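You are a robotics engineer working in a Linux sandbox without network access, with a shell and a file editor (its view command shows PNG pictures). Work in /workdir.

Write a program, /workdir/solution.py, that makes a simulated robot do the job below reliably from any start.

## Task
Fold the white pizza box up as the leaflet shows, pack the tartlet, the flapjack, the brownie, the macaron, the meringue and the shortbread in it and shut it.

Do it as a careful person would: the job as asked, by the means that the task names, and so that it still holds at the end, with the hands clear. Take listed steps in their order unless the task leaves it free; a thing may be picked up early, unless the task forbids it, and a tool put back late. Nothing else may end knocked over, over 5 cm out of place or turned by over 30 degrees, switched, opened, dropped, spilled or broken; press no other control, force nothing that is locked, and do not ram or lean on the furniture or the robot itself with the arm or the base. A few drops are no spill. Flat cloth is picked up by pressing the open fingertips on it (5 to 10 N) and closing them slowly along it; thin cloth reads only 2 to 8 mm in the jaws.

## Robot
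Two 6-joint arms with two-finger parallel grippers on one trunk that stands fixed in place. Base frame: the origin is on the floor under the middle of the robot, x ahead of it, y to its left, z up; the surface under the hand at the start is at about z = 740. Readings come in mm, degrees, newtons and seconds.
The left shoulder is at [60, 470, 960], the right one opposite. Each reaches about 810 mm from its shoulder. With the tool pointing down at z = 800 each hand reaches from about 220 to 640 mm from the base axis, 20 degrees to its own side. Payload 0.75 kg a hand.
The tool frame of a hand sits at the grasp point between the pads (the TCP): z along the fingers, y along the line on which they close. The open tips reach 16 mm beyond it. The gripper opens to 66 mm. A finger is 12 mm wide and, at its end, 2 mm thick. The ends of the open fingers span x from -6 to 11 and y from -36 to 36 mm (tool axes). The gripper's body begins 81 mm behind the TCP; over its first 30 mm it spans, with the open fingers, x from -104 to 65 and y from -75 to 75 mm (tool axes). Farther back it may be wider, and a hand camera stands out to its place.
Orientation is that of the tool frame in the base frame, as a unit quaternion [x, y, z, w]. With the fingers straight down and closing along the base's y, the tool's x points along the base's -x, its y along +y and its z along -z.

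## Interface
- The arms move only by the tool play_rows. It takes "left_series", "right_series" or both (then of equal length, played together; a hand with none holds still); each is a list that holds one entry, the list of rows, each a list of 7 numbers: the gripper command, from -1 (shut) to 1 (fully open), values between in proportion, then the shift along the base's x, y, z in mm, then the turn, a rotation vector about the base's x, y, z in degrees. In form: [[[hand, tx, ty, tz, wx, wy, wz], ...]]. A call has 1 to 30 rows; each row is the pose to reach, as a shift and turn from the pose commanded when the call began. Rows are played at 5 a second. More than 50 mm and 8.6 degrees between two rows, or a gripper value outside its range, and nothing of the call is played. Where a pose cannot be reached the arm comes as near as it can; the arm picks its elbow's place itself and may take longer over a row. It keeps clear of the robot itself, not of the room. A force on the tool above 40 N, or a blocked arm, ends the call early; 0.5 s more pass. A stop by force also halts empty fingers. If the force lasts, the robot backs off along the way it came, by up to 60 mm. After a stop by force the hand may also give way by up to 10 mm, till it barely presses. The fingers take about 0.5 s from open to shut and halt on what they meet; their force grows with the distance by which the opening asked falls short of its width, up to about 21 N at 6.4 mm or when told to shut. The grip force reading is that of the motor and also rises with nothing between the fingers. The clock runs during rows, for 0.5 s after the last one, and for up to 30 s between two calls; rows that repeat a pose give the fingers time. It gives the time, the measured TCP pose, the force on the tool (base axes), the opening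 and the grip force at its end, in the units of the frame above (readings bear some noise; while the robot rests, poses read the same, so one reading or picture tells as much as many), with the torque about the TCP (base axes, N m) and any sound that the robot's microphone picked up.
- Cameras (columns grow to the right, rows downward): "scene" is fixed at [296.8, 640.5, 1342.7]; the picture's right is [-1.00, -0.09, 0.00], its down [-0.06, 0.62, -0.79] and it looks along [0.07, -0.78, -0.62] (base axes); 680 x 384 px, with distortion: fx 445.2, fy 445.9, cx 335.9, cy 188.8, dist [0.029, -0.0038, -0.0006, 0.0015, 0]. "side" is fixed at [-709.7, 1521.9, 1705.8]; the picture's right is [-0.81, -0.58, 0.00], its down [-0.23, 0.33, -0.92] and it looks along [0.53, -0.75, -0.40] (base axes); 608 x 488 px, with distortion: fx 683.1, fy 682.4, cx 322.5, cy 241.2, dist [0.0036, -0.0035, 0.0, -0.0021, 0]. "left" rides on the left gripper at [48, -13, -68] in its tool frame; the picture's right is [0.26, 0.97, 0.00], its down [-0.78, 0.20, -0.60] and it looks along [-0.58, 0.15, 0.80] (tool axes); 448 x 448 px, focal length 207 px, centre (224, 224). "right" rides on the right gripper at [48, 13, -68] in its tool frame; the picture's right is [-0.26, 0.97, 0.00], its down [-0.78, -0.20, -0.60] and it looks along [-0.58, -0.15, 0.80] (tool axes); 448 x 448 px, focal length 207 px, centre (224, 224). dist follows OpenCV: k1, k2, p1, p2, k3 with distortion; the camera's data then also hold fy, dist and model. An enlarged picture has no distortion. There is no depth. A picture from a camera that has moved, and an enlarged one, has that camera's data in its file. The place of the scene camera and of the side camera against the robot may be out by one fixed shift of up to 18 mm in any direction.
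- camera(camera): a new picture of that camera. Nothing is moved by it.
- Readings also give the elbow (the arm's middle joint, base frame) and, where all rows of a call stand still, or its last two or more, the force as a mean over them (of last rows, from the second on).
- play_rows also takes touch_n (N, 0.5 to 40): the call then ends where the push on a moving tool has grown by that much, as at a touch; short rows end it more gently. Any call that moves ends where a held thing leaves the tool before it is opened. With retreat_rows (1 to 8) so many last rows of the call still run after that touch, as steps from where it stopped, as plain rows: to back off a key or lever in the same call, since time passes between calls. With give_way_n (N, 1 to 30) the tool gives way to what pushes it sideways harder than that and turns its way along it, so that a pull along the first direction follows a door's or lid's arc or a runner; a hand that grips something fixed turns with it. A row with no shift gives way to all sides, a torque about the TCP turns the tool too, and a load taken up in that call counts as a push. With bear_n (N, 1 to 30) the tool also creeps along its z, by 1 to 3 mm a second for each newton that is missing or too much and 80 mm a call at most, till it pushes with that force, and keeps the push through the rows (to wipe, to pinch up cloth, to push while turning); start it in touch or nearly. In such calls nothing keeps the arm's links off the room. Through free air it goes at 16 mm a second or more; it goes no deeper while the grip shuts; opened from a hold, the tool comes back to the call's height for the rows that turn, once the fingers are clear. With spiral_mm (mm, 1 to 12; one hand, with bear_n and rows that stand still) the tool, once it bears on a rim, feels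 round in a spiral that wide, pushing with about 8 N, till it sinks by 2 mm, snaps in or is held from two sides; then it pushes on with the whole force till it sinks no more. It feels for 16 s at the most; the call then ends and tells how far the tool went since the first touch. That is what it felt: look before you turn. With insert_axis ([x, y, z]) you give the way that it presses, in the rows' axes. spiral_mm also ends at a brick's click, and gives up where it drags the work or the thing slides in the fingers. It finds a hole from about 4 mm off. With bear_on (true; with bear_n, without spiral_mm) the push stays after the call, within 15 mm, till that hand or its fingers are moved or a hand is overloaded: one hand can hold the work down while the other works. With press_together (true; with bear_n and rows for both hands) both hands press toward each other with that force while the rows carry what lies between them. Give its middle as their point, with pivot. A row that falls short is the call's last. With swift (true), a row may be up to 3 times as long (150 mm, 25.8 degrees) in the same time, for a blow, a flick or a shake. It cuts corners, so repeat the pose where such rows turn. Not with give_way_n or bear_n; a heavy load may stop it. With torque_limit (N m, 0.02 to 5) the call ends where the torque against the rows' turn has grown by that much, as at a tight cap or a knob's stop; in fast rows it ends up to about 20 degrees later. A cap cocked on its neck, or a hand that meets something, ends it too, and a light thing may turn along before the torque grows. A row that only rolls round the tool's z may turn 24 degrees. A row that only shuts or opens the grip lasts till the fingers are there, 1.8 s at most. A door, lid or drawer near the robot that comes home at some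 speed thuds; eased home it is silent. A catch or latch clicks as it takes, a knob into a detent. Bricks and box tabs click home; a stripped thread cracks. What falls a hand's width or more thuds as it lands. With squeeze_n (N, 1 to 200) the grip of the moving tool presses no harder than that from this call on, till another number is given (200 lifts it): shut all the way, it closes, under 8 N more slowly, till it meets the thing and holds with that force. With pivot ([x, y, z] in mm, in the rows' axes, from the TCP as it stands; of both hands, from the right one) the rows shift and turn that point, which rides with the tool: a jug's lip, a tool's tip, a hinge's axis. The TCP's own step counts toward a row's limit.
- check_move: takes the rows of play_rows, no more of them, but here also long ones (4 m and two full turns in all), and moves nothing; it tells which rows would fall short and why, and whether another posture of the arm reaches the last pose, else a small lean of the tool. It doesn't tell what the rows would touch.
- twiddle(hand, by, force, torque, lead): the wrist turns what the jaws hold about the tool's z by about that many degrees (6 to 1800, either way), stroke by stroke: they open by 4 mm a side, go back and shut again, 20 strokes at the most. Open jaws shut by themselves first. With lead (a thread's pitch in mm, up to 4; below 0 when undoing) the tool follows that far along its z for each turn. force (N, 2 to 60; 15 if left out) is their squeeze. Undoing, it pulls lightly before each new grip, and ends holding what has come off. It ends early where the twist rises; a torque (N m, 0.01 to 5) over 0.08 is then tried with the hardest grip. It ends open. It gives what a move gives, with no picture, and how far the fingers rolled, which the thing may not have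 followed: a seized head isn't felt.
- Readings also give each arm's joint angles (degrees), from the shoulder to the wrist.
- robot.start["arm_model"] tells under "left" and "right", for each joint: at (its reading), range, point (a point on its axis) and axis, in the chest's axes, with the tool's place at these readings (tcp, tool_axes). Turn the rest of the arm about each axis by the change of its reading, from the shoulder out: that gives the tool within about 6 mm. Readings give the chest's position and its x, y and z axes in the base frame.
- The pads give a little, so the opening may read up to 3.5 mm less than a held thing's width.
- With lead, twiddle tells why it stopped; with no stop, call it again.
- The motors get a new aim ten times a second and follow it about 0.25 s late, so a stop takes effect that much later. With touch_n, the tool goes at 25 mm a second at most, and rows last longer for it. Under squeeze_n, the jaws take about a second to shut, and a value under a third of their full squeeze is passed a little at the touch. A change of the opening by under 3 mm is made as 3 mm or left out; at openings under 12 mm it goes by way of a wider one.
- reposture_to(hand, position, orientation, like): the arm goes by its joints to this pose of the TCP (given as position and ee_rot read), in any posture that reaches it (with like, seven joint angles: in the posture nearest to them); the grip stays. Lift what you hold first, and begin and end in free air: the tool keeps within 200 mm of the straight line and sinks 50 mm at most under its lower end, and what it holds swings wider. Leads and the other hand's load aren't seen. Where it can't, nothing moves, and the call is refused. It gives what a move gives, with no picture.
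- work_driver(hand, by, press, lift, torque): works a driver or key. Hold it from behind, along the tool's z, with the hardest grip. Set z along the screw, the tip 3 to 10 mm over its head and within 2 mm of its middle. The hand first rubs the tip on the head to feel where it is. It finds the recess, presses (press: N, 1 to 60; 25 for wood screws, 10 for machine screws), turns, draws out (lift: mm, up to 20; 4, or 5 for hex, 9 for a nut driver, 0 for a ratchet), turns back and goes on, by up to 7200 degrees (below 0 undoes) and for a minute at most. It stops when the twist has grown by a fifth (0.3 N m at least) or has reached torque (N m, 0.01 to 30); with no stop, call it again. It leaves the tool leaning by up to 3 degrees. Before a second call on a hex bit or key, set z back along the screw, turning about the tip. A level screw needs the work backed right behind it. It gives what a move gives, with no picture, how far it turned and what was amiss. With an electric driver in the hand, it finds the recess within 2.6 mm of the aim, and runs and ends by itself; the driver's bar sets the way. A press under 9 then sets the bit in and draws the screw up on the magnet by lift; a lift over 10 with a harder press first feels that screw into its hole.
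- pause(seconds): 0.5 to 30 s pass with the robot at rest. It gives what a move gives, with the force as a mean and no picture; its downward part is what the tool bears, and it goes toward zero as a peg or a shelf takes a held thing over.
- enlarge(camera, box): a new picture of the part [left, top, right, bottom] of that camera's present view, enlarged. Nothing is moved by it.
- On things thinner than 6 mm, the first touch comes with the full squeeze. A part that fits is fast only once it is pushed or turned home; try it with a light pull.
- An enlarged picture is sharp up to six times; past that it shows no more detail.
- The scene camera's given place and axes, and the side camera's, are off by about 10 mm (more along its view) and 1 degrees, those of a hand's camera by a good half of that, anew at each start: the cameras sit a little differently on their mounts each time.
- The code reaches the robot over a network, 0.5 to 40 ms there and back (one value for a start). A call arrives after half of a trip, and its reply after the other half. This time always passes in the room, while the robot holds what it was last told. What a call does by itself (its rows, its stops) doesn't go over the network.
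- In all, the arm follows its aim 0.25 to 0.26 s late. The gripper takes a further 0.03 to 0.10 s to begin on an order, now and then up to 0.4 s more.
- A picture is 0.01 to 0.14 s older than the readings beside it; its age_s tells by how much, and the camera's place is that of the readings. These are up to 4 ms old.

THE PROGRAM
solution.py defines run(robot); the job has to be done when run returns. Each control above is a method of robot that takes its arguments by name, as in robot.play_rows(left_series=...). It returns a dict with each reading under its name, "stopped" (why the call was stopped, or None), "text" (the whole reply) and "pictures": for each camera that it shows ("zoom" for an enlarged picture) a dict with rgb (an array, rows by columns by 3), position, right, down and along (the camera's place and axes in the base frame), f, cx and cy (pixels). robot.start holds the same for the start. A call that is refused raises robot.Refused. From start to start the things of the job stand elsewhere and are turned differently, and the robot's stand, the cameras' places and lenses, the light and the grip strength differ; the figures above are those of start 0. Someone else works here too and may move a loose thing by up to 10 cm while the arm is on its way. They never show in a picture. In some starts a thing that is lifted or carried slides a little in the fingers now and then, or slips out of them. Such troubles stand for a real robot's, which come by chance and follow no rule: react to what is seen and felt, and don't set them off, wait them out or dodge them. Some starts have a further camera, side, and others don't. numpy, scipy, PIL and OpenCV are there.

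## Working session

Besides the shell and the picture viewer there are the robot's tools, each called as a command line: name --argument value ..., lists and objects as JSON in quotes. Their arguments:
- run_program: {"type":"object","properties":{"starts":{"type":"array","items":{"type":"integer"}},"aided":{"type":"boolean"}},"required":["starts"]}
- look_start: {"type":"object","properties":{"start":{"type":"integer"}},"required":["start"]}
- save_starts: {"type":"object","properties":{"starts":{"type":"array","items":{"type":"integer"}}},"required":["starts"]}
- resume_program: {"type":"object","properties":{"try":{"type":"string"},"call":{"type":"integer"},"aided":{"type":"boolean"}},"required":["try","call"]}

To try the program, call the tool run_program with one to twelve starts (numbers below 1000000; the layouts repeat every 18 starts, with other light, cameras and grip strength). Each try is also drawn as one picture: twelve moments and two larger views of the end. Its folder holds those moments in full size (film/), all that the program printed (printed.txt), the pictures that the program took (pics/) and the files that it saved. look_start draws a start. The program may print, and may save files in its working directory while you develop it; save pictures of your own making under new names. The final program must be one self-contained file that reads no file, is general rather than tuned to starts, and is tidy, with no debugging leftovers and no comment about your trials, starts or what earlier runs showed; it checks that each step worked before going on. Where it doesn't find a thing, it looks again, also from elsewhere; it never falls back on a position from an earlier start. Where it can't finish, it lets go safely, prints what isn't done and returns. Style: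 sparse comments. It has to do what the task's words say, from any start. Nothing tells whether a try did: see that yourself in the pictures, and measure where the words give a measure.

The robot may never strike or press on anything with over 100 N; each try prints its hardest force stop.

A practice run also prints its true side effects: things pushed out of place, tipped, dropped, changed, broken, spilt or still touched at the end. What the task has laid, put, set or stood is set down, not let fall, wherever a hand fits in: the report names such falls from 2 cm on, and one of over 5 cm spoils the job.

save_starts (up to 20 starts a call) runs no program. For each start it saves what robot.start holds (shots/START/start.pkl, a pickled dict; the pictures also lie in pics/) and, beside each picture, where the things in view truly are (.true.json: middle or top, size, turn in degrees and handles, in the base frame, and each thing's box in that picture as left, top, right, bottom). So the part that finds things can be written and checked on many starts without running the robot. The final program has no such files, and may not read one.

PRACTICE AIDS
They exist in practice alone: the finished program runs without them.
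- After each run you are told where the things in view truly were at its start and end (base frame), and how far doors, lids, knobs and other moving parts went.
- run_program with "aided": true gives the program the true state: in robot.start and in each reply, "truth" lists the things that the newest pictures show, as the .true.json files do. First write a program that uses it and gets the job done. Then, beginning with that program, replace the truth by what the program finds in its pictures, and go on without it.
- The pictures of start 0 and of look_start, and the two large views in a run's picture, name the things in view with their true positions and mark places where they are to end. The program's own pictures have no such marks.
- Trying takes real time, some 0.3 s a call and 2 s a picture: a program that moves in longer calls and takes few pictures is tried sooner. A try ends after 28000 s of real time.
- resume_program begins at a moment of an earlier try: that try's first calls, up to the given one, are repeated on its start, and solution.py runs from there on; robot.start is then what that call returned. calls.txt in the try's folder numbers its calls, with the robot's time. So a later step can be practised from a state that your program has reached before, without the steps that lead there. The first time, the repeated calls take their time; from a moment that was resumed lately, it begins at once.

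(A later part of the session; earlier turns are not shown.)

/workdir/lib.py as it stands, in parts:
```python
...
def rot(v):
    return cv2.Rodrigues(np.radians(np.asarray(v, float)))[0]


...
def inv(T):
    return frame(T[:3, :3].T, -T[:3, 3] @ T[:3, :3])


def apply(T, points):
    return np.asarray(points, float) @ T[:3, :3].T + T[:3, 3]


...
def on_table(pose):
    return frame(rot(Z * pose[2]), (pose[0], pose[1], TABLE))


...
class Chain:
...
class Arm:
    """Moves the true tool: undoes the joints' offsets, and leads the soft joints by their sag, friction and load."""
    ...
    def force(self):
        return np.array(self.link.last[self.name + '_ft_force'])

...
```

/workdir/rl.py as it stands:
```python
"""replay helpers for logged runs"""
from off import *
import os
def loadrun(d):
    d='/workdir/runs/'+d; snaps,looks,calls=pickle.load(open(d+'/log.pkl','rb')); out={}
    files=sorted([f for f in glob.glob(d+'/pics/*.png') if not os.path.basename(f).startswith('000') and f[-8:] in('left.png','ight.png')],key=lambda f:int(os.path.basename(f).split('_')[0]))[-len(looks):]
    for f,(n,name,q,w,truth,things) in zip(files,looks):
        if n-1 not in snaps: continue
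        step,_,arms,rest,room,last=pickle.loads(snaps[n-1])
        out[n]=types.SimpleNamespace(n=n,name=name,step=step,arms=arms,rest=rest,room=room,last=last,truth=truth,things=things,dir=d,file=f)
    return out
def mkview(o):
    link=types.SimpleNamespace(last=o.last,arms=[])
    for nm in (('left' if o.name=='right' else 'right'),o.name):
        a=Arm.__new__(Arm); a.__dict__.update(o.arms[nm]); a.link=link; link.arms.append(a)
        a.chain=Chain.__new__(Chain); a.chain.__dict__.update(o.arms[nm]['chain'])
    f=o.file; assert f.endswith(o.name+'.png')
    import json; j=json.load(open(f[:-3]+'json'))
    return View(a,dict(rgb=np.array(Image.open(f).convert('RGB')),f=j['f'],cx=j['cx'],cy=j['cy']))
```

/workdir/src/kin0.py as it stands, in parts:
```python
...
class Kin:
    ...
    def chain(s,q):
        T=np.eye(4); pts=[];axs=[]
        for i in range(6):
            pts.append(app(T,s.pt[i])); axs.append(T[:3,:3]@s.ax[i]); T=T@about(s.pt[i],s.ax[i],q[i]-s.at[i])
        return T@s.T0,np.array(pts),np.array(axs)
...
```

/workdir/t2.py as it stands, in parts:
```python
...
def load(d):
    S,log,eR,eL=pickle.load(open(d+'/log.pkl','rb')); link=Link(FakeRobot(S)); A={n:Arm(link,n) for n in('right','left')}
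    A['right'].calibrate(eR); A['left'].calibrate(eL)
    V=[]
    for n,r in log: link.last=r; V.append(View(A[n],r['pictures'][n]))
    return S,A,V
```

View /workdir/runs/091_start13/film.png

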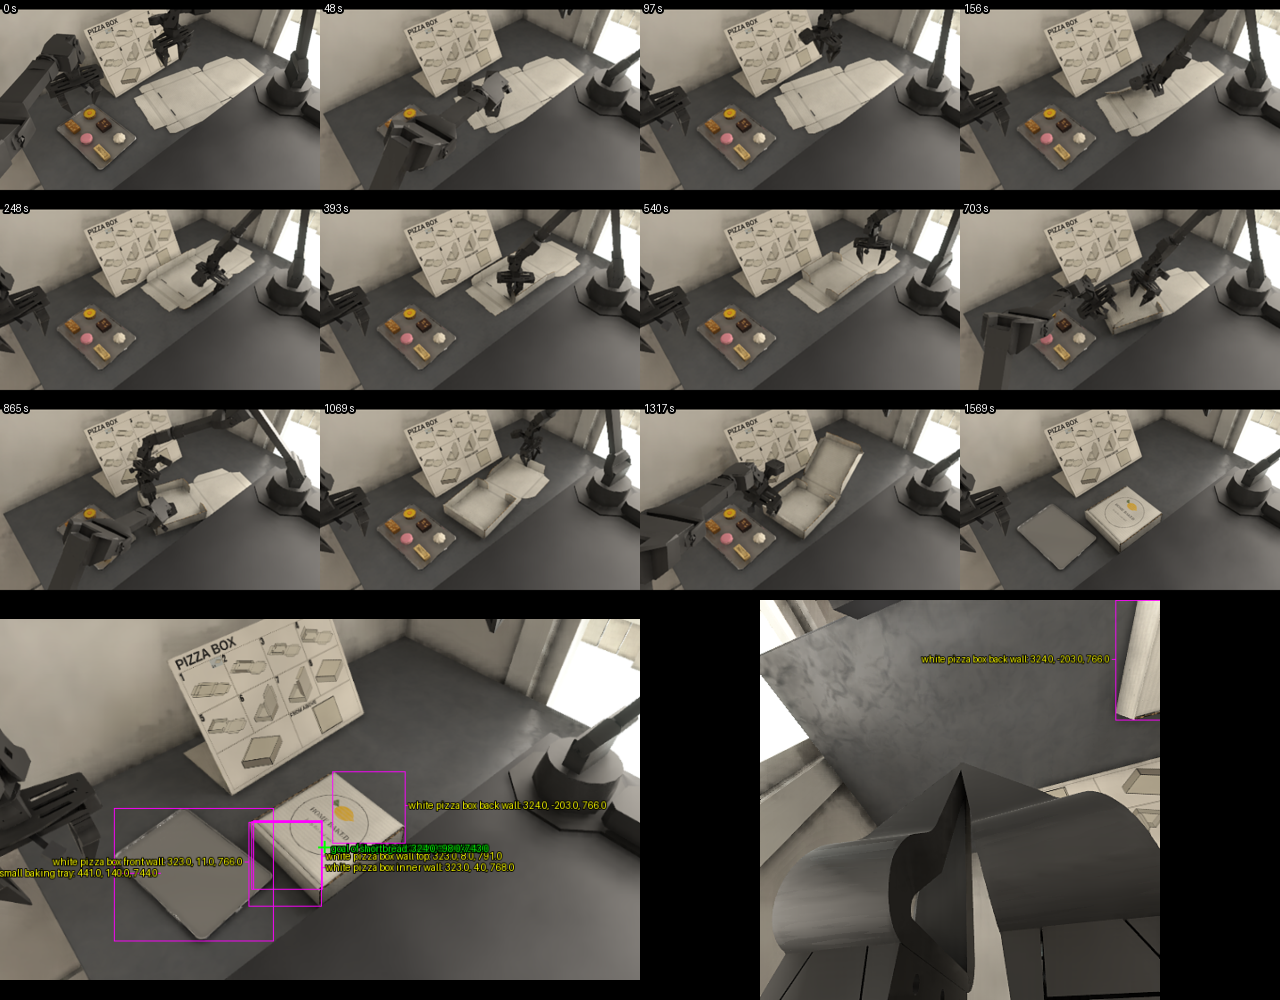

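```bash
cd /workdir && cat > fr.py <<'EOF'
import sys,re
for d in sys.argv[1:]:
    print('==',d); on=False
    for l in open(f'/workdir/runs/{d}/log.txt'):
        if '== ' in l: on='latch the front' in l
        elif on and l[0]=='#':
            w=l.split()
            if w[2] in('see','BLIND'): print(*w[:9],*re.findall(r'(?:front|rim|inner) \S+',l))
            else: print(re.sub(' +',' ',l.strip()).replace('array','')[:72])
EOF
python3 fr.py 091_start{13,88,74,75} | cut -c1-110
```

```text
== 091_start13
#412 596s MOVE [ 417. -354. 180.] -> [ 310. -230. 174.] grip [-103. 0. 3
#424 614s see l 313 -230 175 d3 0.92/162*
#436 628s meet_edge 11 -98.7 lev -0.8
#442 639s meet_edge 8 -97.7 lev 0.2
#446 643s meet_edge 11 -98.6 lev -0.8
#452 654s meet_edge 8 -92.7 lev -0.1
#456 662s lift
#462 668s see l 312 -232 175 d2 0.91/132* front 32(32) rim 5(9) inner 5(1)?
#462 668s MOVE [ 312. -232. 175.] -> [ 360. -140. 162.] grip [-103. 0. 3
#474 686s see l 363 -149 163 d10 0.89/129 rim 2(9) inner 2(1)
#496 713s roll_over (([9.9, 7.5]), ([-1.4, -0.7]))
#512 732s latch False
#516 737s see l 362 -151 163 d3 0.84/138* front 55(52) rim 43(36)? inner 60(70)?
#535 761s roll_over (([11.6, 9.5]), ([-3.6, -1.1]))
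#548 776s ['heard: click, click']
#551 780s latch False
#555 785s see l 362 -155 163 d5 0.72/129* front 69(90) rim 38(78)? inner 70(101)?
#574 810s roll_over (([8.7, 9.4]), ([1.4, 2. ]))
#589 828s latch False
#593 833s see l 356 -159 163 d7 0.73/127* front 69(90) rim 37(75)? inner 71(104)?
#612 857s roll_over (([ 8.4, 10.4]), ([1.8, 1.9]))
#628 876s latch False
#632 881s see l 351 -161 163 d5 0.79/88* front 90(90) rim 68(72)? inner 123(106)?
== 091_start88
#463 677s MOVE [ 384. -239. 177.] -> [ 300. -240. 177.] grip [-103. 0. 3
#475 694s see l 301 -240 176 d1 0.90/162*
#487 708s meet_edge 11 -97.5 lev -2.3
#493 719s meet_edge 8 -96.9 lev -1.8
#497 724s meet_edge 11 -97.2 lev -2.5
#503 735s meet_edge 8 -84.2 lev -1.7
#507 742s lift
#513 748s see l 300 -241 176 d1 0.92/135* front 34(34) rim 5(8) inner 3(1)?
#513 748s MOVE [ 300. -241. 176.] -> [ 370. -150. 174.] grip [-103. 0. 3
#525 767s see l 370 -151 174 d1 0.89/131 rim 4(8) inner 0(1)
#546 793s roll_over (([21.9, 11.6]), ([-12. , -7.4]))
#560 809s see l 366 -144 174 d8 0.90/159* front 62(51) rim 39(54) inner 46(37)?
#577 831s STOP stopped in row 2 (left hand): the held thing left the too
#590 845s see l 371 -152 173 d9 0.71/98* front 90(90) rim 68(73)? inner 124(106)?
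== 091_start74
#392 570s MOVE [ 505. -340. 158.] -> [ 370. -230. 186.] grip [-103. 0. 3
#404 590s see l 371 -227 187 d3 0.95/136*
#416 603s meet_edge 11 -96.4 lev -4.3
#422 614s meet_edge 8 -97.1 lev -3.9
#426 618s meet_edge 11 -95.9 lev -4.3
#432 630s meet_edge 8 -88.8 lev -3.7
#436 637s lift
#442 643s see l 370 -229 187 d2 0.90/97* front 31(32) rim 5(1) inner 0(1)?
#442 643s MOVE [ 370. -229. 187.] -> [ 370. -130. 150.] grip [103. 0. 30
#454 664s see l 371 -133 150 d3 0.89/98 rim 5(1) inner -2(1)
#475 691s STOP stopped in row 1 (left hand): the held thing left the too
#488 705s see l 380 -131 148 d9 0.76/147* front 59(52) inner 63(62)?
#488 705s MOVE [ 380. -131. 148.] -> [ 370. -120. 150.] grip [103. 0. 30
#501 725s see l 373 -120 149 d3 0.82/122* front 59(52) inner 61(62)
#520 749s roll_over (([13.1, 9.7]), ([-4.2, -3.3]))
#536 769s latch False
#540 774s see l 373 -115 148 d5 0.81/136* front 60(52) inner 57(64)?
#559 798s roll_over (([13.2, 9.5]), ([-3.7, -2.2]))
#575 818s latch False
#579 822s see l 376 -112 146 d5 0.80/142* front 61(52) inner 57(66)?
#595 845s STOP stopped in row 2 (left hand): the held thing left the too
#608 860s see l 385 -101 143 d14 0.78/142* front 61(52) inner 60(68)?
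#608 860s MOVE [ 385. -101. 143.] -> [ 370. -120. 150.] grip [103. 0. 30
#621 880s see l 365 -117 150 d6 0.80/123* front 61(52) inner 59(68)
#636 900s STOP stopped in row 2 (left hand): the held thing left the too
#637 901s STOP stopped in row 1 (left hand): the held thing left the too
#650 915s see l 372 -111 149 d9 0.81/130* front 60(52) inner 61(68)?
#669 940s roll_over (([13. , 6.7]), ([-4.9, -3.6]))
#680 953s ['heard: click, click']
#684 958s latch True
#688 963s see l 372 -120 147 d9 0.68/111* front 71(90)? rim 38(80) inner 71(100)?
#707 987s roll_over (([10. , 9.2]), ([ 0.1, -0.1]))
#723 1007s latch False
#727 1012s see l 368 -122 147 d5 0.68/108* front 69(90)? rim 38(77)? inner 70(102)?
#746 1036s roll_over (([ 7.4, 10. ]), ([5.3, 0.5]))
#762 1056s latch False
#765 1061s ['heard: thud, thud']
#766 1061s BLIND l 365 -121 147 d4 0.00/39* front 75(90)? rim 79(75) inner 98(104)?
#769 1065s BLIND l 365 -51 150 d71 0.15/122* front 70(90) rim 38(75) inner 73(104)?
#772 1071s BLIND l 372 -116 147 d8 0.08/85* front 82(90)? rim 79(75)? inner 100(104)?
#775 1077s BLIND l 283 -174 145 d99 0.08/42* front 93(90)? rim 79(75) inner 96(104)?
#778 1083s BLIND l 366 -109 157 d17 0.16/76* front 85(90)? rim 79(75) inner 100(104)?
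#778 1083s EXC Traceback (most recent call last):
== 091_start75
#425 619s MOVE [ 428. -191. 177.] -> [ 370. -130. 168.] grip [103. -55. 
#436 635s see l 368 -128 168 d3 0.90/169
#448 649s meet_edge 11 -99.6 lev -0.2
#454 660s meet_edge 8 -97.4 lev 0.6
#458 664s meet_edge 11 -98.5 lev -0.0
#464 675s meet_edge 8 -85.5 lev 0.6
#468 683s lift
#474 689s see l 367 -131 169 d3 0.92/133* front 34(34) rim 5(14) inner 10(1)?
#495 715s roll_over (([32. , 53.5]), ([-12., -12.]))
#509 731s see l 368 -136 168 d5 0.76/136* front 56(56)? rim 39(43)? inner 69(2)?
#528 755s roll_over (([27., 14.]), ([-12., -12.]))
#542 771s see l 365 -133 169 d4 0.87/155* front 63(56) inner 50(56)?
#560 794s roll_over (([16.9, 11.7]), ([-7.2, -4.4]))
#574 810s see l 368 -139 169 d6 0.79/135* front 54(56) rim 38(47) inner 70(59)?
#590 832s STOP stopped in row 2 (left hand): the held thing left the too
#603 845s see l 365 -144 169 d6 0.78/134* front 56(56)? rim 40(47)? inner 66(59)?
#622 869s roll_over (([12.2, 9.4]), ([-3., -2.]))
#636 886s see l 365 -148 169 d3 0.79/137* front 54(56) rim 38(47) inner 71(60)?
#650 906s STOP stopped in row 2 (left hand): the held thing left the too
#663 920s see l 364 -154 169 d6 0.78/134* front 54(56) rim 38(47) inner 71(60)?
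#679 941s STOP stopped in row 2 (left hand): the held thing left the too
#692 954s see l 363 -161 170 d7 0.79/133* front 54(56) rim 38(47) inner 71(60)?
#692 954s MOVE [ 363. -161. 170.] -> [ 360. -130. 162.] grip [-103. 0. 3
#705 973s see l 367 -140 164 d12 0.78/140* front 55(56) rim 42(47)? inner 66(60)?
#720 993s STOP stopped in row 2 (left hand): the held thing left the too
#733 1006s see l 367 -144 164 d4 0.78/134* front 55(56) rim 38(47) inner 70(60)?
#749 1028s STOP stopped in row 2 (left hand): the held thing left the to
#762 1042s see l 365 -145 164 d3 0.78/132* front 59(56)? rim 42(47)? inner 61(60)?
#762 1042s EXC Traceback (most recent call last):
```

```bash
cd /workdir && python3 fr.py 091_start{76,80,82} | cut -c1-110 | grep -v meet_edge
```

```text
== 091_start76
#445 646s MOVE [ 376. -264. 172.] -> [ 290. -240. 172.3] grip [ 0. -10. 
#456 662s see l 293 -238 174 d4 0.87/174
#488 710s lift
#494 715s see l 292 -240 174 d2 0.89/131* front 35(34) rim 5(9) inner 3(1)?
#494 715s MOVE [ 292. -240. 174.] -> [ 370. -150. 174.1] grip [-103. 0. 
#506 734s see l 373 -152 174 d4 0.85/134* rim 3(9)? inner 1(1)?
#525 760s STOP stopped in row 2 (left hand): the held thing left the too
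#538 773s see l 373 -161 174 d9 0.87/161* front 51(51) rim 38(23) inner 53(60)?
#538 773s MOVE [ 373. -161. 174.] -> [ 370. -150. 174.4] grip [-103. 0. 
#551 791s see l 373 -151 174 d3 0.88/145 rim 39(23) inner 50(60)?
#568 812s STOP stopped in row 2 (left hand): the held thing left the too
#580 825s see l 372 -160 174 d8 0.80/156* front 54(51) rim 42(23)? inner 47(67)?
#580 825s MOVE [ 372. -160. 174.] -> [ 370. -150. 174.4] grip [-103. 0. 
#593 844s see l 372 -151 174 d3 0.85/150 rim 42(23) inner 48(67)?
#611 866s roll_over (([13.4, 10.2]), ([-4.4, -2.6]))
#627 885s latch False
#631 890s see l 370 -154 175 d4 0.71/132* front 71(90) rim 38(70) inner 68(108)?
#646 910s STOP stopped in row 2 (left hand): the held thing left the too
#659 924s see l 367 -157 175 d4 0.81/135* front 58(52) inner 64(72)?
#678 949s roll_over (([12.9, 9.6]), ([-1.8, -3. ]))
#694 969s latch False
#698 973s see l 370 -159 174 d4 0.71/153* front 52(52) inner 69(70)?
#698 973s MOVE [ 370. -159. 174.] -> [ 370. -150. 174.] grip [-103. 0. 3
#711 992s see l 375 -150 174 d5 0.73/155* rim 42(39)? inner 66(70)?
#730 1015s roll_over (([12.2, 9.2]), ([-2.3, -1.6]))
#746 1035s latch False
#750 1039s see l 371 -144 174 d8 0.73/155* front 60(52) inner 60(70)?
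#766 1061s STOP stopped in row 2 (left hand): the held thing left the to
#779 1074s see l 377 -141 173 d7 0.76/140* front 53(52) inner 70(72)?
#779 1074s MOVE [ 377. -141. 173.] -> [ 370. -150. 174.] grip [-103. 0. 
#791 1093s see l 373 -147 173 d4 0.80/148* rim 44(39)? inner 65(72)?
#810 1117s roll_over (([12.1, 9.4]), ([-1.6, -2.5]))
#826 1137s latch False
#830 1141s see l 370 -145 172 d4 0.82/138* front 58(52) rim 43(38)? inner 59(71)?
#849 1165s roll_over (([12.5, 9. ]), ([-2.3, -1.9]))
#865 1185s latch False
#869 1189s see l 372 -147 172 d3 0.72/102* front 91(90) inner 120(106)?
#869 1189s EXC Traceback (most recent call last):
== 091_start80
#407 585s MOVE [ 441. -200. 175.] -> [ 370. -120. 162.] grip [103. -55. 
#418 601s see l 369 -119 162 d2 0.89/168
#438 632s lift
#444 638s see l 369 -121 162 d2 0.92/128* front 34(33) rim 5(21) inner 15(1)?
#466 667s roll_over (([12.3, 7.4]), ([-4.9, -1.2]))
#479 682s ['heard: click, click']
#482 686s latch False
#486 691s see l 369 -124 162 d4 0.74/127* front 72(90) rim 38(78)? inner 70(100)?
#505 715s roll_over (([ 9.1, 10.4]), ([ 1.5, -1.4]))
#519 733s latch False
#523 737s see l 364 -125 162 d5 0.74/124* front 71(89)? rim 37(84)? inner 71(96)?
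#542 762s roll_over (([8.5, 8.2]), ([1.8, 1.6]))
#558 782s latch False
#562 786s see l 361 -124 162 d4 0.73/126* front 72(90) rim 35(82)? inner 71(98)?
#581 811s roll_over (([9.3, 9.4]), ([1. , 0.5]))
#597 830s latch False
#601 835s see l 356 -125 162 d4 0.75/124* front 72(90) rim 35(81)? inner 72(98)?
#620 860s roll_over (([ 8.3, 10. ]), ([0.9, 1.3]))
#636 879s latch False
#640 884s see l 347 -126 162 d9 0.69/103* front 72(90)? rim 37(78)? inner 67(100)?
#659 909s roll_over (([10.7, 10.5]), ([ 0.5, -0.3]))
#675 928s latch False
#679 932s see l 343 -131 161 d7 0.75/125* front 71(90) rim 38(79) inner 67(100)?
#679 932s MOVE [ 343. -131. 161.] -> [ 370. -120. 161.3] grip [103. -55.
#692 952s see l 370 -121 161 d1 0.72/132* front 72(90) rim 38(79) inner 68(100)?
#711 976s roll_over (([7.4, 9.5]), ([ 5. , -0.7]))
#727 995s latch False
#731 1000s see l 364 -123 161 d6 0.71/124* front 71(90) rim 37(81)? inner 69(98)?
#750 1025s roll_over (([8.1, 8.5]), ([1.5, 1.2]))
#765 1043s latch False
#769 1048s see l 356 -126 161 d9 0.74/122* front 71(90) rim 38(79)? inner 68(100)?
#788 1072s roll_over (([8.6, 9.9]), ([1.6, 0. ]))
#804 1092s latch False
#808 1096s see l 350 -128 161 d7 0.73/122* front 71(90) rim 35(76)? inner 72(103)?
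#808 1096s EXC Traceback (most recent call last):
== 091_start82
#594 880s MOVE [ 368. -313. 172.] -> [ 260. -250. 172.5] grip [-35. -10.
#605 896s see l 270 -252 177 d11 0.93/150*
#637 944s lift
#643 949s see l 272 -254 177 d2 0.91/110* front 33(34) rim 5(8) inner 7(1)?
#643 949s MOVE [ 272. -254. 177.] -> [ 320. -170. 156.] grip [-103. 0. 3
#655 968s see l 323 -172 157 d3 0.91/122* rim 4(8)? inner 5(1)?
#677 996s roll_over (([15.7, 9.6]), ([-7.2, -0.5]))
#691 1012s BLIND l 323 -175 157 d3 0.66/153* front 54(51)? rim 39(48)? inner 62(54)?
#694 1016s see l 322 -178 157 d6 0.89/97* front 54(51) rim 39(48) inner 61(54)?
#697 1020s see l 324 -179 157 d2 0.68/161* rim 39(48)? inner 66(54)?
#716 1044s roll_over (([10.1, 8.2]), ([-0.1, -0.4]))
#730 1062s see l 321 -182 157 d5 0.78/130* front 51(51) rim 39(48) inner 72(63)?
#746 1084s STOP stopped in row 2 (left hand): the held thing left the to
#759 1098s see l 319 -195 158 d13 0.78/129* front 50(51) rim 39(48) inner 73(63)?
#759 1098s MOVE [ 319. -195. 158.] -> [ 320. -180. 157.5] grip [-103. 0.
#772 1117s see l 323 -181 158 d3 0.79/146* front 51(50) rim 38(48)? inner 74(63)?
#789 1141s STOP stopped in row 2 (left hand): the held thing left the to
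#802 1154s see l 318 -186 159 d7 0.80/130* front 58(51)? rim 42(48)? inner 60(63)?
#821 1179s roll_over (([16.1, 10.8]), ([-6.2, -2.8]))
#837 1198s latch False
#841 1203s see l 320 -186 158 d1 0.80/131* front 57(51)? rim 39(46) inner 65(63)?
#860 1228s roll_over (([16.1, 11. ]), ([-5.7, -1.4]))
#876 1247s latch False
#880 1252s see l 323 -174 158 d12 0.80/135* front 58(50) rim 39(46) inner 66(65)?
#899 1278s roll_over (([16. , 10.6]), ([-6.1, -2.1]))
#915 1298s latch False
#919 1302s see l 330 -167 157 d10 0.75/150* front 51(51) rim 41(47)? inner 72(65)?
#933 1324s STOP stopped in row 2 (left hand): the held thing left the to
#946 1338s see l 326 -167 158 d4 0.83/135* front 58(51) rim 39(47) inner 64(65)?
#965 1362s roll_over (([15.8, 11.3]), ([-6.6, -2.6]))
#975 1374s ['heard: click, click']
#979 1380s latch True
#983 1384s see l 328 -174 157 d7 0.79/93* front 90(90) inner 112(100)
#983 1384s EXC Traceback (most recent call last):
```

```bash
cd /workdir && cat > cf.py <<'EOF'
"""python3 cf.py RUN a b: left fingertips (inner, outer) from the front crease"""
from rl import *
d=sys.argv[1]; a,b=int(sys.argv[2]),int(sys.argv[3]); snaps,looks,calls=pickle.load(open(f'/workdir/runs/{d}/log.pkl','rb')); o=[]; prev=None
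for n,c,r in calls:
    if not a<=n<=b: continue
    k=max([k for k in snaps if k<=n]); step,_,arms,rest,room,last=pickle.loads(snaps[k])
    k2=min([k for k in snaps if k>=n]); rest=pickle.loads(snaps[k2])[3]
    A=Arm.__new__(Arm); A.__dict__.update(arms['left']); A.link=types.SimpleNamespace(last=r); A.chain=Chain.__new__(Chain); A.chain.__dict__.update(arms['left']['chain'])
    T=inv(on_table(rest['pose']))@A.pose; F=A.force@rot(Z*rest['pose'][2])
    i,u=[apply(T,Y*f*A.width/2)[1:]+(106.6,0) for f in (-1,1)]
    if prev is None or abs(np.r_[i,u]-prev).max()>.5 or r['stopped']: o.append('%d i%.0f,%.0f o%.0f,%.0f w%.1f F%.0f,%.0f%s'%(n,*i,*u,A.width,*F[1:],' STOP'*bool(r['stopped'])))
    prev=np.r_[i,u]
print(d,' | '.join(o))
EOF
python3 cf.py 091_start75 482 497; python3 cf.py 091_start80 453 480;  python3 cf.py 091_start88 533 548; python3 cf.py 091_start72 518 533; python3 cf.py 091_start72 615 624; python3 cf.py 091_start13 483 511; python3 cf.py 091_start76 513 525; grep -h -m1 "held thing" runs/091_start72/log.txt
```

```text
091_start75 482 i-103,34 o-103,34 w0.0 F0,-2 | 483 i-13,75 o-13,75 w0.0 F-5,1 | 484 i15,82 o3,75 w13.6 F-5,3 | 485 i28,79 o2,64 w30.0 F-5,6 | 486 i37,71 o0,50 w42.4 F-6,13 | 487 i41,74 o2,50 w46.4 F-12,29 | 488 i45,73 o5,50 w46.2 F-6,31 | 489 i46,71 o6,50 w45.6 F-4,35 | 490 i42,65 o6,49 w39.6 F-1,34 | 491 i40,59 o4,48 w37.6 F-1,32 | 492 i40,58 o8,51 w32.8 F-0,35 | 493 i37,57 o13,54 w23.6 F1,34 | 494 i35,55 o16,54 w19.8 F4,32 | 495 i32,54 o18,53 w14.4 F5,33 | 496 i32,53 o18,52 w14.0 F-1,32
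091_start80 453 i-104,32 o-104,32 w0.0 F-0,-1 | 454 i-11,79 o-11,79 w0.0 F-4,0 | 455 i17,83 o5,75 w14.2 F-4,2 | 456 i24,74 o-2,59 w29.9 F-3,4 | 457 i34,64 o-3,43 w42.2 F-3,6 | 458 i38,54 o-4,29 w48.4 F-4,10 | 459 i38,50 o-5,27 w48.5 F-8,15 | 460 i36,45 o-5,24 w46.3 F-7,18 | 461 i30,18 o-9,5 w41.2 F-0,4 | 462 i32,17 o-3,9 w35.8 F-1,4 | 463 i27,12 o-3,8 w30.7 F-1,4 | 464 i21,8 o-3,7 w24.1 F-0,2 | 465 i16,6 o-3,6 w19.6 F-1,1 | 466 i12,6 o-1,6 w13.2 F-0,2 | 467 i10,6 o-1,6 w10.3 F-1,6 | 468 i8,7 o-1,7 w8.6 F4,-4 | 469 i8,9 o-0,9 w8.5 F2,-2
091_start88 533 i-104,30 o-104,30 w0.0 F-1,-2 | 534 i-15,73 o-15,73 w0.0 F-5,-0 | 535 i11,78 o-0,72 w13.7 F-7,2 | 536 i24,76 o-2,61 w29.7 F-7,5 | 537 i36,67 o0,46 w42.0 F-4,6 | 538 i41,56 o-1,32 w48.2 F-5,10 | 539 i40,48 o-2,25 w48.7 F-4,12 | 540 i29,25 o-13,5 w46.2 F-1,4 | 541 i33,23 o-8,9 w43.7 F-3,5 | 542 i30,19 o-5,10 w36.1 F-2,4 | 543 i27,14 o-3,9 w30.5 F-1,5 | 544 i24,10 o-1,9 w24.6 F-0,5 | 545 i22,10 o-0,10 w22.7 F-2,6
091_start72 518 i-103,32 o-103,32 w0.0 F0,-1 | 519 i-14,78 o-14,78 w0.0 F-4,0 | 520 i11,81 o-1,74 w13.4 F-5,2 | 521 i24,78 o-2,63 w30.2 F-6,4 | 522 i36,67 o0,46 w42.0 F-4,7 | 523 i40,57 o-2,32 w48.7 F-5,11 | 524 i40,53 o-3,30 w49.0 F-4,16 | 525 i40,51 o-2,30 w47.3 F-8,23 | 526 i39,49 o-1,33 w43.7 F-5,25 | 527 i20,16 o-16,8 w37.0 F3,4 | 528 i21,9 o-10,5 w30.8 F0,3 | 529 i21,8 o-3,7 w24.4 F-2,2 | 530 i18,7 o-3,7 w20.4 F-1,2 | 531 i12,7 o-3,7 w15.1 F-3,7
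091_start72 615 i-32,176 o-94,153 w65.5 F2,-0 | 617 i-17,125 o-67,83 w65.5 F1,-1 | 618 i-19,80 o-69,38 w65.5 F0,0 | 619 i-20,80 o-70,38 w65.5 F-0,-1 | 620 i-20,83 o-70,41 w65.5 F-0,-2 | 621 i44,74 o-7,32 w65.8 F-5,1 | 622 i38,51 o-4,27 w48.7 F-4,3 | 623 i40,44 o-3,21 w48.4 F-3,3 | 624 i38,36 o-2,15 w45.6 F0,1 STOP
091_start13 483 i-103,33 o-103,33 w0.0 F-1,1 | 484 i-13,74 o-13,74 w0.0 F-5,0 | 485 i14,81 o2,74 w14.1 F-7,2 | 486 i26,78 o0,62 w30.0 F-5,5 | 487 i37,68 o-0,46 w42.9 F-6,8 | 488 i40,59 o-1,35 w46.7 F-7,14 | 489 i39,53 o-2,30 w46.7 F-5,17 | 490 i38,51 o-4,29 w47.1 F-4,21 | 491 i37,48 o-3,32 w43.3 F-5,24 | 492 i16,10 o-20,2 w36.9 F1,5 | 493 i24,11 o-6,7 w30.0 F-2,3 | 494 i22,10 o-2,9 w23.9 F-2,2 | 495 i16,8 o-3,8 w18.6 F-3,3 | 496 i10,7 o-2,8 w11.8 F-3,5 | 497 i7,8 o-1,8 w8.4 F-1,7 | 498 i7,8 o-2,8 w8.7 F4,-1 | 499 i7,9 o-1,9 w8.7 F4,-2 | 510 i8,10 o-0,10 w8.7 F3,-1 | 511 i21,12 o-13,12 w34.2 F-4,1
091_start76 513 i-106,29 o-106,29 w0.0 F-0,2 | 514 i-104,31 o-104,31 w0.0 F-0,-2 | 515 i-103,33 o-103,33 w0.0 F2,-3 | 516 i-15,73 o-15,73 w0.0 F-5,-0 | 517 i13,80 o1,73 w13.2 F-7,2 | 518 i26,77 o-0,62 w30.0 F-5,4 | 519 i35,68 o-1,46 w42.2 F-7,8 | 520 i39,53 o-3,28 w48.5 F-4,8 | 521 i38,47 o-4,24 w48.5 F-5,9 | 522 i33,33 o-8,13 w46.2 F-2,6 | 523 i32,27 o-7,13 w41.4 F-2,5 | 524 i30,23 o-5,14 w36.3 F-1,6 | 525 i27,15 o-3,11 w30.4 F1,2 STOP
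#178 219s STOP stopped in row 4 (right hand): the held thing left the tool; the commanded pose is now the
```

```bash
cd /workdir && cat ov2.py | head -40; python3 ov2.py 091_start80:486 091_start86:612 091_start74:688 091_start72:578 091_start75:509 091_start13:632
```

```text
"""python3 ov2.py RUN:CALL ... : left the glance's result with the logged prior, right the true angles"""
from rl import *
ims=[]; runs={}
def replay(o,v,otherwise=None):
    b=Bench.__new__(Bench); b.__dict__.update(o.rest); b.doubts=dict(b.doubts)
    hand=types.SimpleNamespace(arm=types.SimpleNamespace(look=lambda:v,goal=None))
    S=[]; old=Sighting.__init__
    def f(self,*a,**k): old(self,*a,**k); S.append(self)
    Sighting.__init__=f; ok=b.glance(hand,otherwise); Sighting.__init__=old
    return max(S,key=lambda s:(s.angles is b.angles,s.score())),S
if __name__=='__main__':
  for a in sys.argv[1:]:
    d,n=a.split(':'); R=runs.get(d) or loadrun(d); runs[d]=R; o=R[min(R,key=lambda k:abs(k-int(n)))]; v=mkview(o)
    s,S=replay(o,v); ims.append(draw(s,1.3))
    print(a,[(round(x.agreement(),2),round(x.score())) for x in S],{n:(round(o.rest['angles'][n]),round(s.angles[n]),round(o.truth.get(n,0))) for n,x in o.rest['doubts'].items() if x>2})
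    s=Sighting(v,o.rest['pose'],{**o.rest['angles'],**o.truth},{},(6,2)); print('  true %.2f'%s.agreement(),round(s.score()),{n:(int(f),int(c)) for n,f,c in zip(NAMES,s.fits,s.seen) if c>5 and f<.8*c})
    ims.append(draw(s,1.3))
  sheet(ims,2)
091_start80:486 [(np.float64(0.53), 10), (np.float64(0.74), 66), (np.float64(0.52), 8)] {'far wall': (85, 90, 89), 'far front ear': (86, 82, 90), 'near wall': (85, 89, 89), 'near front ear': (86, 81, 90), 'front': (52, 72, 90), 'inner': (64, 70, 100)}
  true 0.85 65 {'inner': (3, 9)}
091_start86:612 [(np.float64(0.52), 9), (np.float64(0.75), 53), (np.float64(0.51), 8)] {'near wall': (89, 90, 89), 'near front ear': (90, 84, 90), 'far wall': (89, 89, 89), 'far front ear': (90, 85, 90), 'front': (90, 90, 90), 'inner': (100, 117, 98)}
  true 0.84 69 {'inner': (3, 10), 'far back ear': (7, 10)}
091_start74:688 [(np.float64(0.74), 37), (np.float64(0.77), 40), (np.float64(0.4), -19)] {'near wall': (89, 90, 89), 'near front ear': (90, 92, 90), 'far wall': (89, 91, 89), 'far front ear': (90, 92, 90), 'front': (90, 90, 90), 'inner': (100, 112, 100)}
  true 0.81 48 {'inner': (4, 10), 'far back ear': (5, 7)}
091_start72:578 [(np.float64(0.68), 66), (np.float64(0.68), 66), (np.float64(0.68), 66)] {'near wall': (85, 86, 84), 'near front ear': (86, 86, 85), 'far wall': (85, 83, 83), 'far front ear': (86, 86, 82), 'front': (52, 52, 52), 'inner': (64, 67, 59)}
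  true 0.68 66 {'inner': (10, 57), 'far back ear': (8, 11)}
091_start75:509 [(np.float64(0.74), 73), (np.float64(0.76), 77), (np.float64(0.76), 77)] {'near wall': (85, 87, 84), 'near front ear': (86, 86, 86), 'far wall': (85, 84, 84), 'far front ear': (86, 86, 84), 'front': (52, 56, 56), 'inner': (64, 69, 2)}
  true 0.86 110 {'inner': (21, 35)}
091_start13:632 [(np.float64(0.49), 3), (np.float64(0.56), 15), (np.float64(0.49), 3)] {'far wall': (85, 88, 89), 'far front ear': (86, 83, 90), 'near wall': (85, 89, 89), 'near front ear': (86, 83, 90), 'front': (52, 73, 90), 'inner': (64, 76, 106)}
  true 0.86 63 {'inner': (4, 9), 'far back ear': (8, 10)}
```

View /workdir/v/m.png

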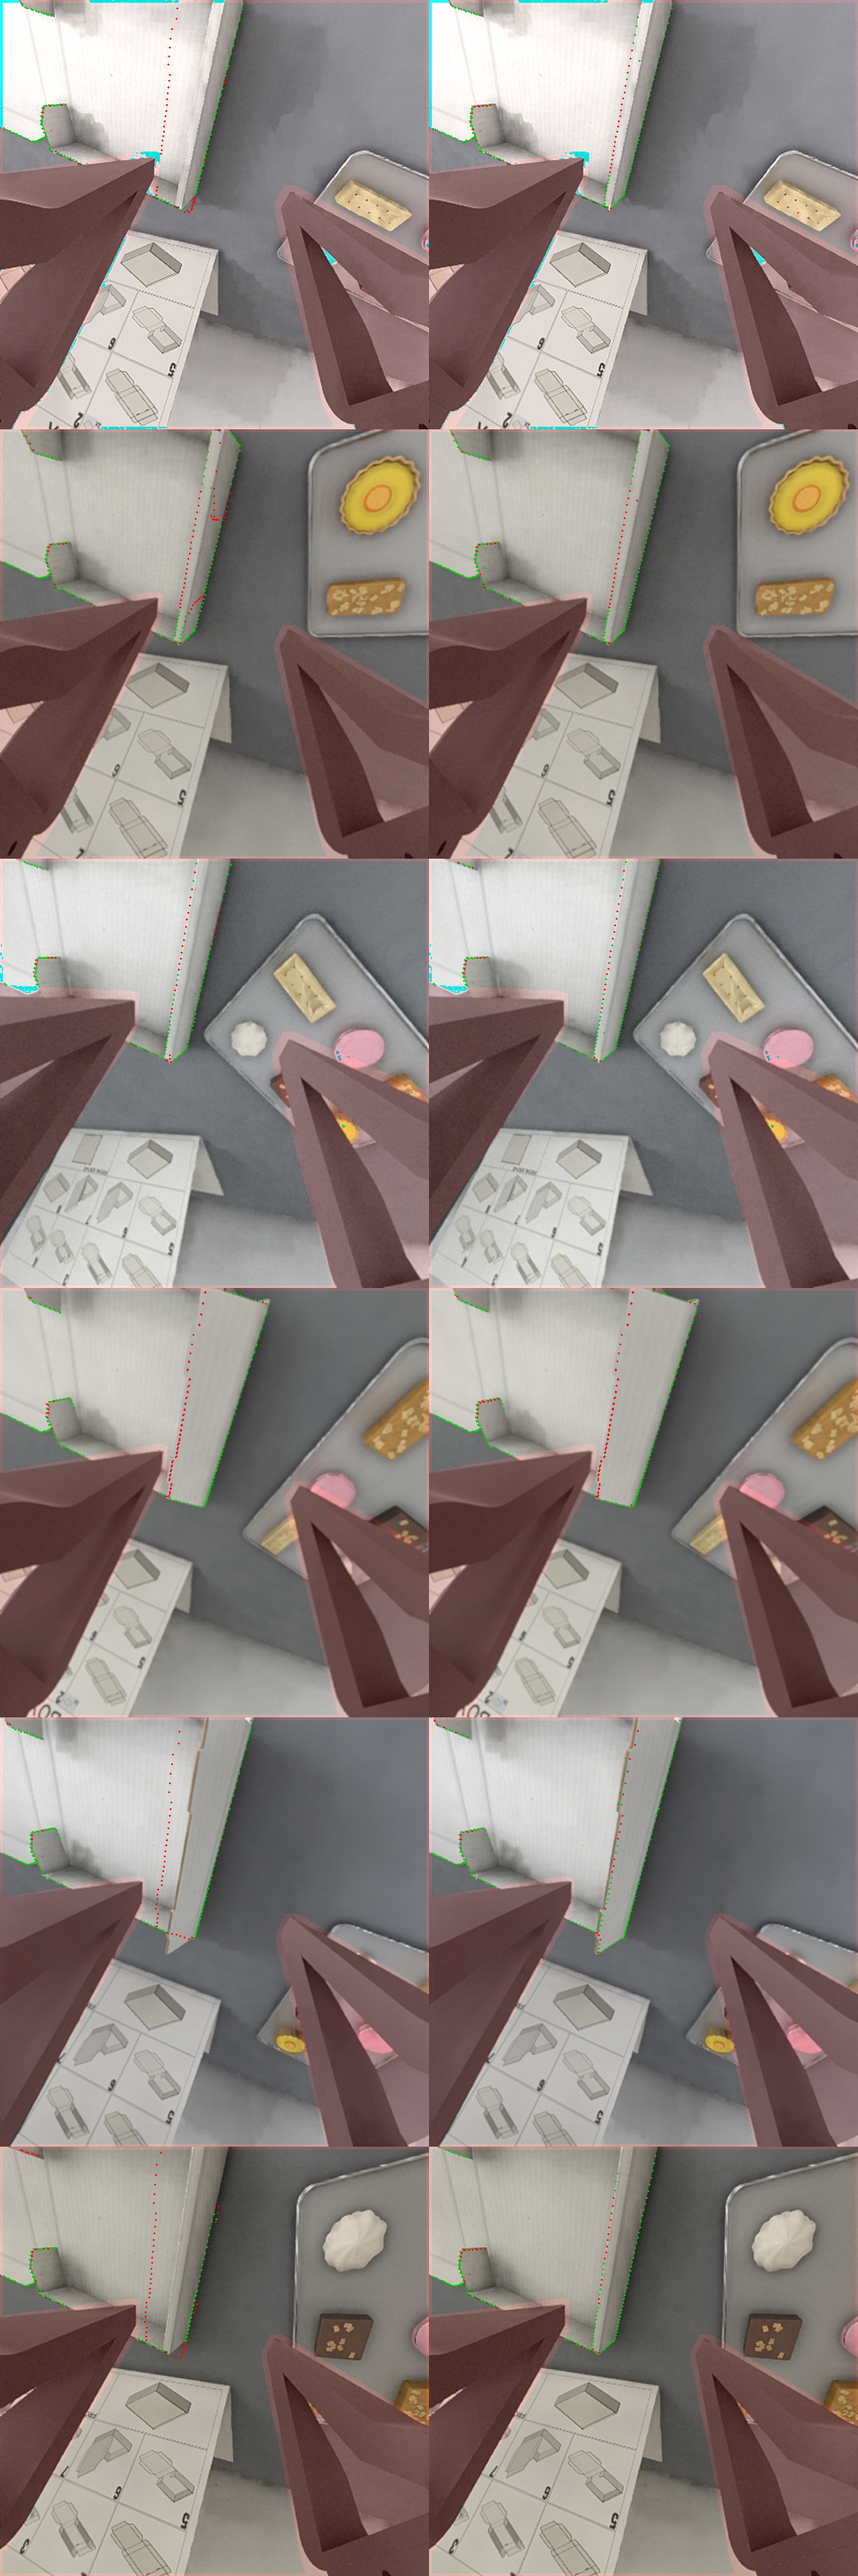

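```bash
cd /workdir && sed -n '/^class Sighting/,$p' p/d_see.py | head -150
```

```text
class Sighting:
    """The box's edges fitted to one view. doubts: the creases to be measured, with how far each may be off."""

    def __init__(self, view, pose, angles, doubts, pose_doubt, camera_doubt=(1, .3), reaches=(6, 4, 3, 2), search=True):
        self.view, self.pose, self.angles = view, np.array(pose, float), dict(angles)
        self.camera = view.pose
        if search:
            loose, maps = [name for name, d in doubts.items() if d > 4], view.edge_maps(2)
            if pose_doubt[0] > 12:
                self.search_pose(view.edge_maps(4), loose, pose_doubt)
            self.search_pose(maps, loose, np.minimum(pose_doubt, (8, 3)))
            for _ in range(2):
                for name in NAMES:
                    if doubts.get(name, 0) > 2:
                        self.search_angle(maps, name, angles[name], doubts)
                self.refine(doubts, pose_doubt, camera_doubt, reaches)
                if self.agreement() > .92:
                    break
        else:
            self.refine(doubts, pose_doubt, camera_doubt, reaches)

    def search_pose(self, maps, loose, doubt):
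        panels = [name for name in NAMES if not hangs_on(name, loose)]
        frames = stacked(self.angles, self.pose)
        index, _, normals, either, trust = visible_edges(self.view, self.camera, frames, panels)
        if len(index) < 10:
            return
        thin = slice(None, None, len(index) // 200 + 1)
        points, normals, either, trust = edge_points(frames, index[thin]), normals[thin], either[thin], trust[thin]
        pivot = np.r_[points[:, :2].mean(0), 0]
        steps = np.arange(-2.5 * doubt[0], 2.5 * doubt[0] + .1, max(1.5, doubt[0] / 6))
        moves = np.stack(np.meshgrid(steps, steps, [0]), -1).reshape(-1, 3)
        best = -np.inf
        for turn in np.arange(-2.5 * doubt[1], 2.5 * doubt[1] + .1, max(1, doubt[1] / 3)):
            T = about(pivot, Z * turn)
            uv = self.view.project(apply(T, points) + moves[:, None], self.camera)
            score = edge_support(maps, uv, normals, either) @ trust
            score -= (moves ** 2).sum(1) / doubt[0] ** 2 + (turn / doubt[1]) ** 2
            if score.max() > best:
                best = score.max()
                found = np.r_[(apply(T, (*self.pose[:2], 0)) + moves[score.argmax()])[:2], self.pose[2] + turn]
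        self.pose = found

    def search_angle(self, maps, name, guess, doubts):
        later = [n for n, d in doubts.items() if d > 4 and n != name and hangs_on(n, [name])]
        panels = [n for n in NAMES if hangs_on(n, [name]) and not hangs_on(n, later)]
        doubt = doubts[name]
        span = np.clip(guess + np.array([-2.5, 2.5]) * doubt, -50 if 'ear' in name else -2, 150)
        tries = np.arange(span[0], span[1] + 1, 1.2 if name in ('back', 'lid') else 2.5)
        scores = []
        for angle in tries:
            frames = stacked({**self.angles, name: angle}, self.pose)
            _, *edges, trust = visible_edges(self.view, self.camera, frames, panels)
            scores.append(edge_support(maps, *edges) @ trust - ((angle - guess) / doubt) ** 2)
        self.angles[name] = tries[np.argmax(scores)]

    def refine(self, doubts, pose_doubt, camera_doubt, reaches):
        view, free = self.view, list(doubts)
        spread = np.r_[np.repeat(camera_doubt, 3), pose_doubt[0], pose_doubt[0], pose_doubt[1], [doubts[n] for n in free]]
        x = origin = np.r_[np.zeros(6), self.pose, [self.angles.get(n, 0) for n in free]]

        def state(x):
            return nudge(view.pose, x[:6]), stacked({**self.angles, **dict(zip(free, x[9:]))}, x[6:9])

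        def residuals(x):
            camera, frames = state(x)
            return (((view.project(edge_points(frames, index), camera) * normals).sum(1) - target) * weight)[good]

        self.fits, self.seen, self.doubt = np.zeros(len(NAMES)), np.zeros(len(NAMES)), dict(doubts)
        self.covariance = np.diag(spread ** 2)
        for reach in reaches:
            index, uv, normals, either, trust = visible_edges(view, *state(x), NAMES)
            if len(index) < 10:
                return
            along, strength = view.find_edges(uv, normals, reach, either=either)
            good, target, weight = strength > .045, (uv * normals).sum(1) + along, np.sqrt(trust)
            x, e, information = robust_step(residuals, x, spread, reach, origin)
        self.camera, self.pose, self.covariance = state(x)[0], x[6:9], np.linalg.inv(information)
        self.angles.update(zip(free, x[9:]))
        self.doubt = dict(zip(free, np.sqrt(np.diag(self.covariance)[9:])))
        good[good] = abs(e) < 1.3 * weight[good]
        self.seen, self.fits = (np.bincount(EDGE_PANEL[index], share, len(NAMES)) for share in (trust, trust * good))

    def agreement(self):
        return self.fits.sum() / (self.seen.sum() + 4)

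    def score(self):
        return 2 * self.fits.sum() - self.seen.sum()


def find_blank(view):
    """Likely poses of the flat blank anywhere on the table: white inside its outline and dark around it."""
    corner, scale = np.array([-200, -1100]), 5
    rgb, seen = view.from_above(corner, (230, 340), scale, TABLE)
    light = np.log(np.float32(rgb).min(2) + 10)
    if seen[70:140].sum() < 500:
        return []
    dark, white = np.percentile(light[70:140][seen[70:140]], (20, 90))
    light = np.float32(np.clip(4 * (light - dark) / (white - dark) - 2, -1, 1) * seen)
    grid = np.stack(np.meshgrid(*[np.arange(-70, 71) * scale] * 2, [0], indexing='ij'), -1)[:, :, 0]
    found = []
    for yaw in range(120, 241, 4):
        inside = np.uint8(panel_at((grid @ rot(Z * yaw))[..., :2] + (0, 95)) >= 0)
        template = np.float32(2.5 * inside - 1.5 * cv2.dilate(inside, np.ones((11, 11), np.uint8)))
        score = cv2.matchTemplate(light, template, cv2.TM_CCORR)
        for cell in np.argwhere(score == cv2.dilate(score, np.ones((15, 15), np.uint8))):
            found.append((score[tuple(cell)], *(corner + (cell + 70.5) * scale - 95 * ray(yaw + 90)), yaw))
    poses = []
    for pose in np.array(sorted(found, reverse=True))[:60, 1:]:
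        if all(np.linalg.norm(pose[:2] - other[:2]) > 70 for other in poses):
            poses.append(pose)
    return poses[:3]
```

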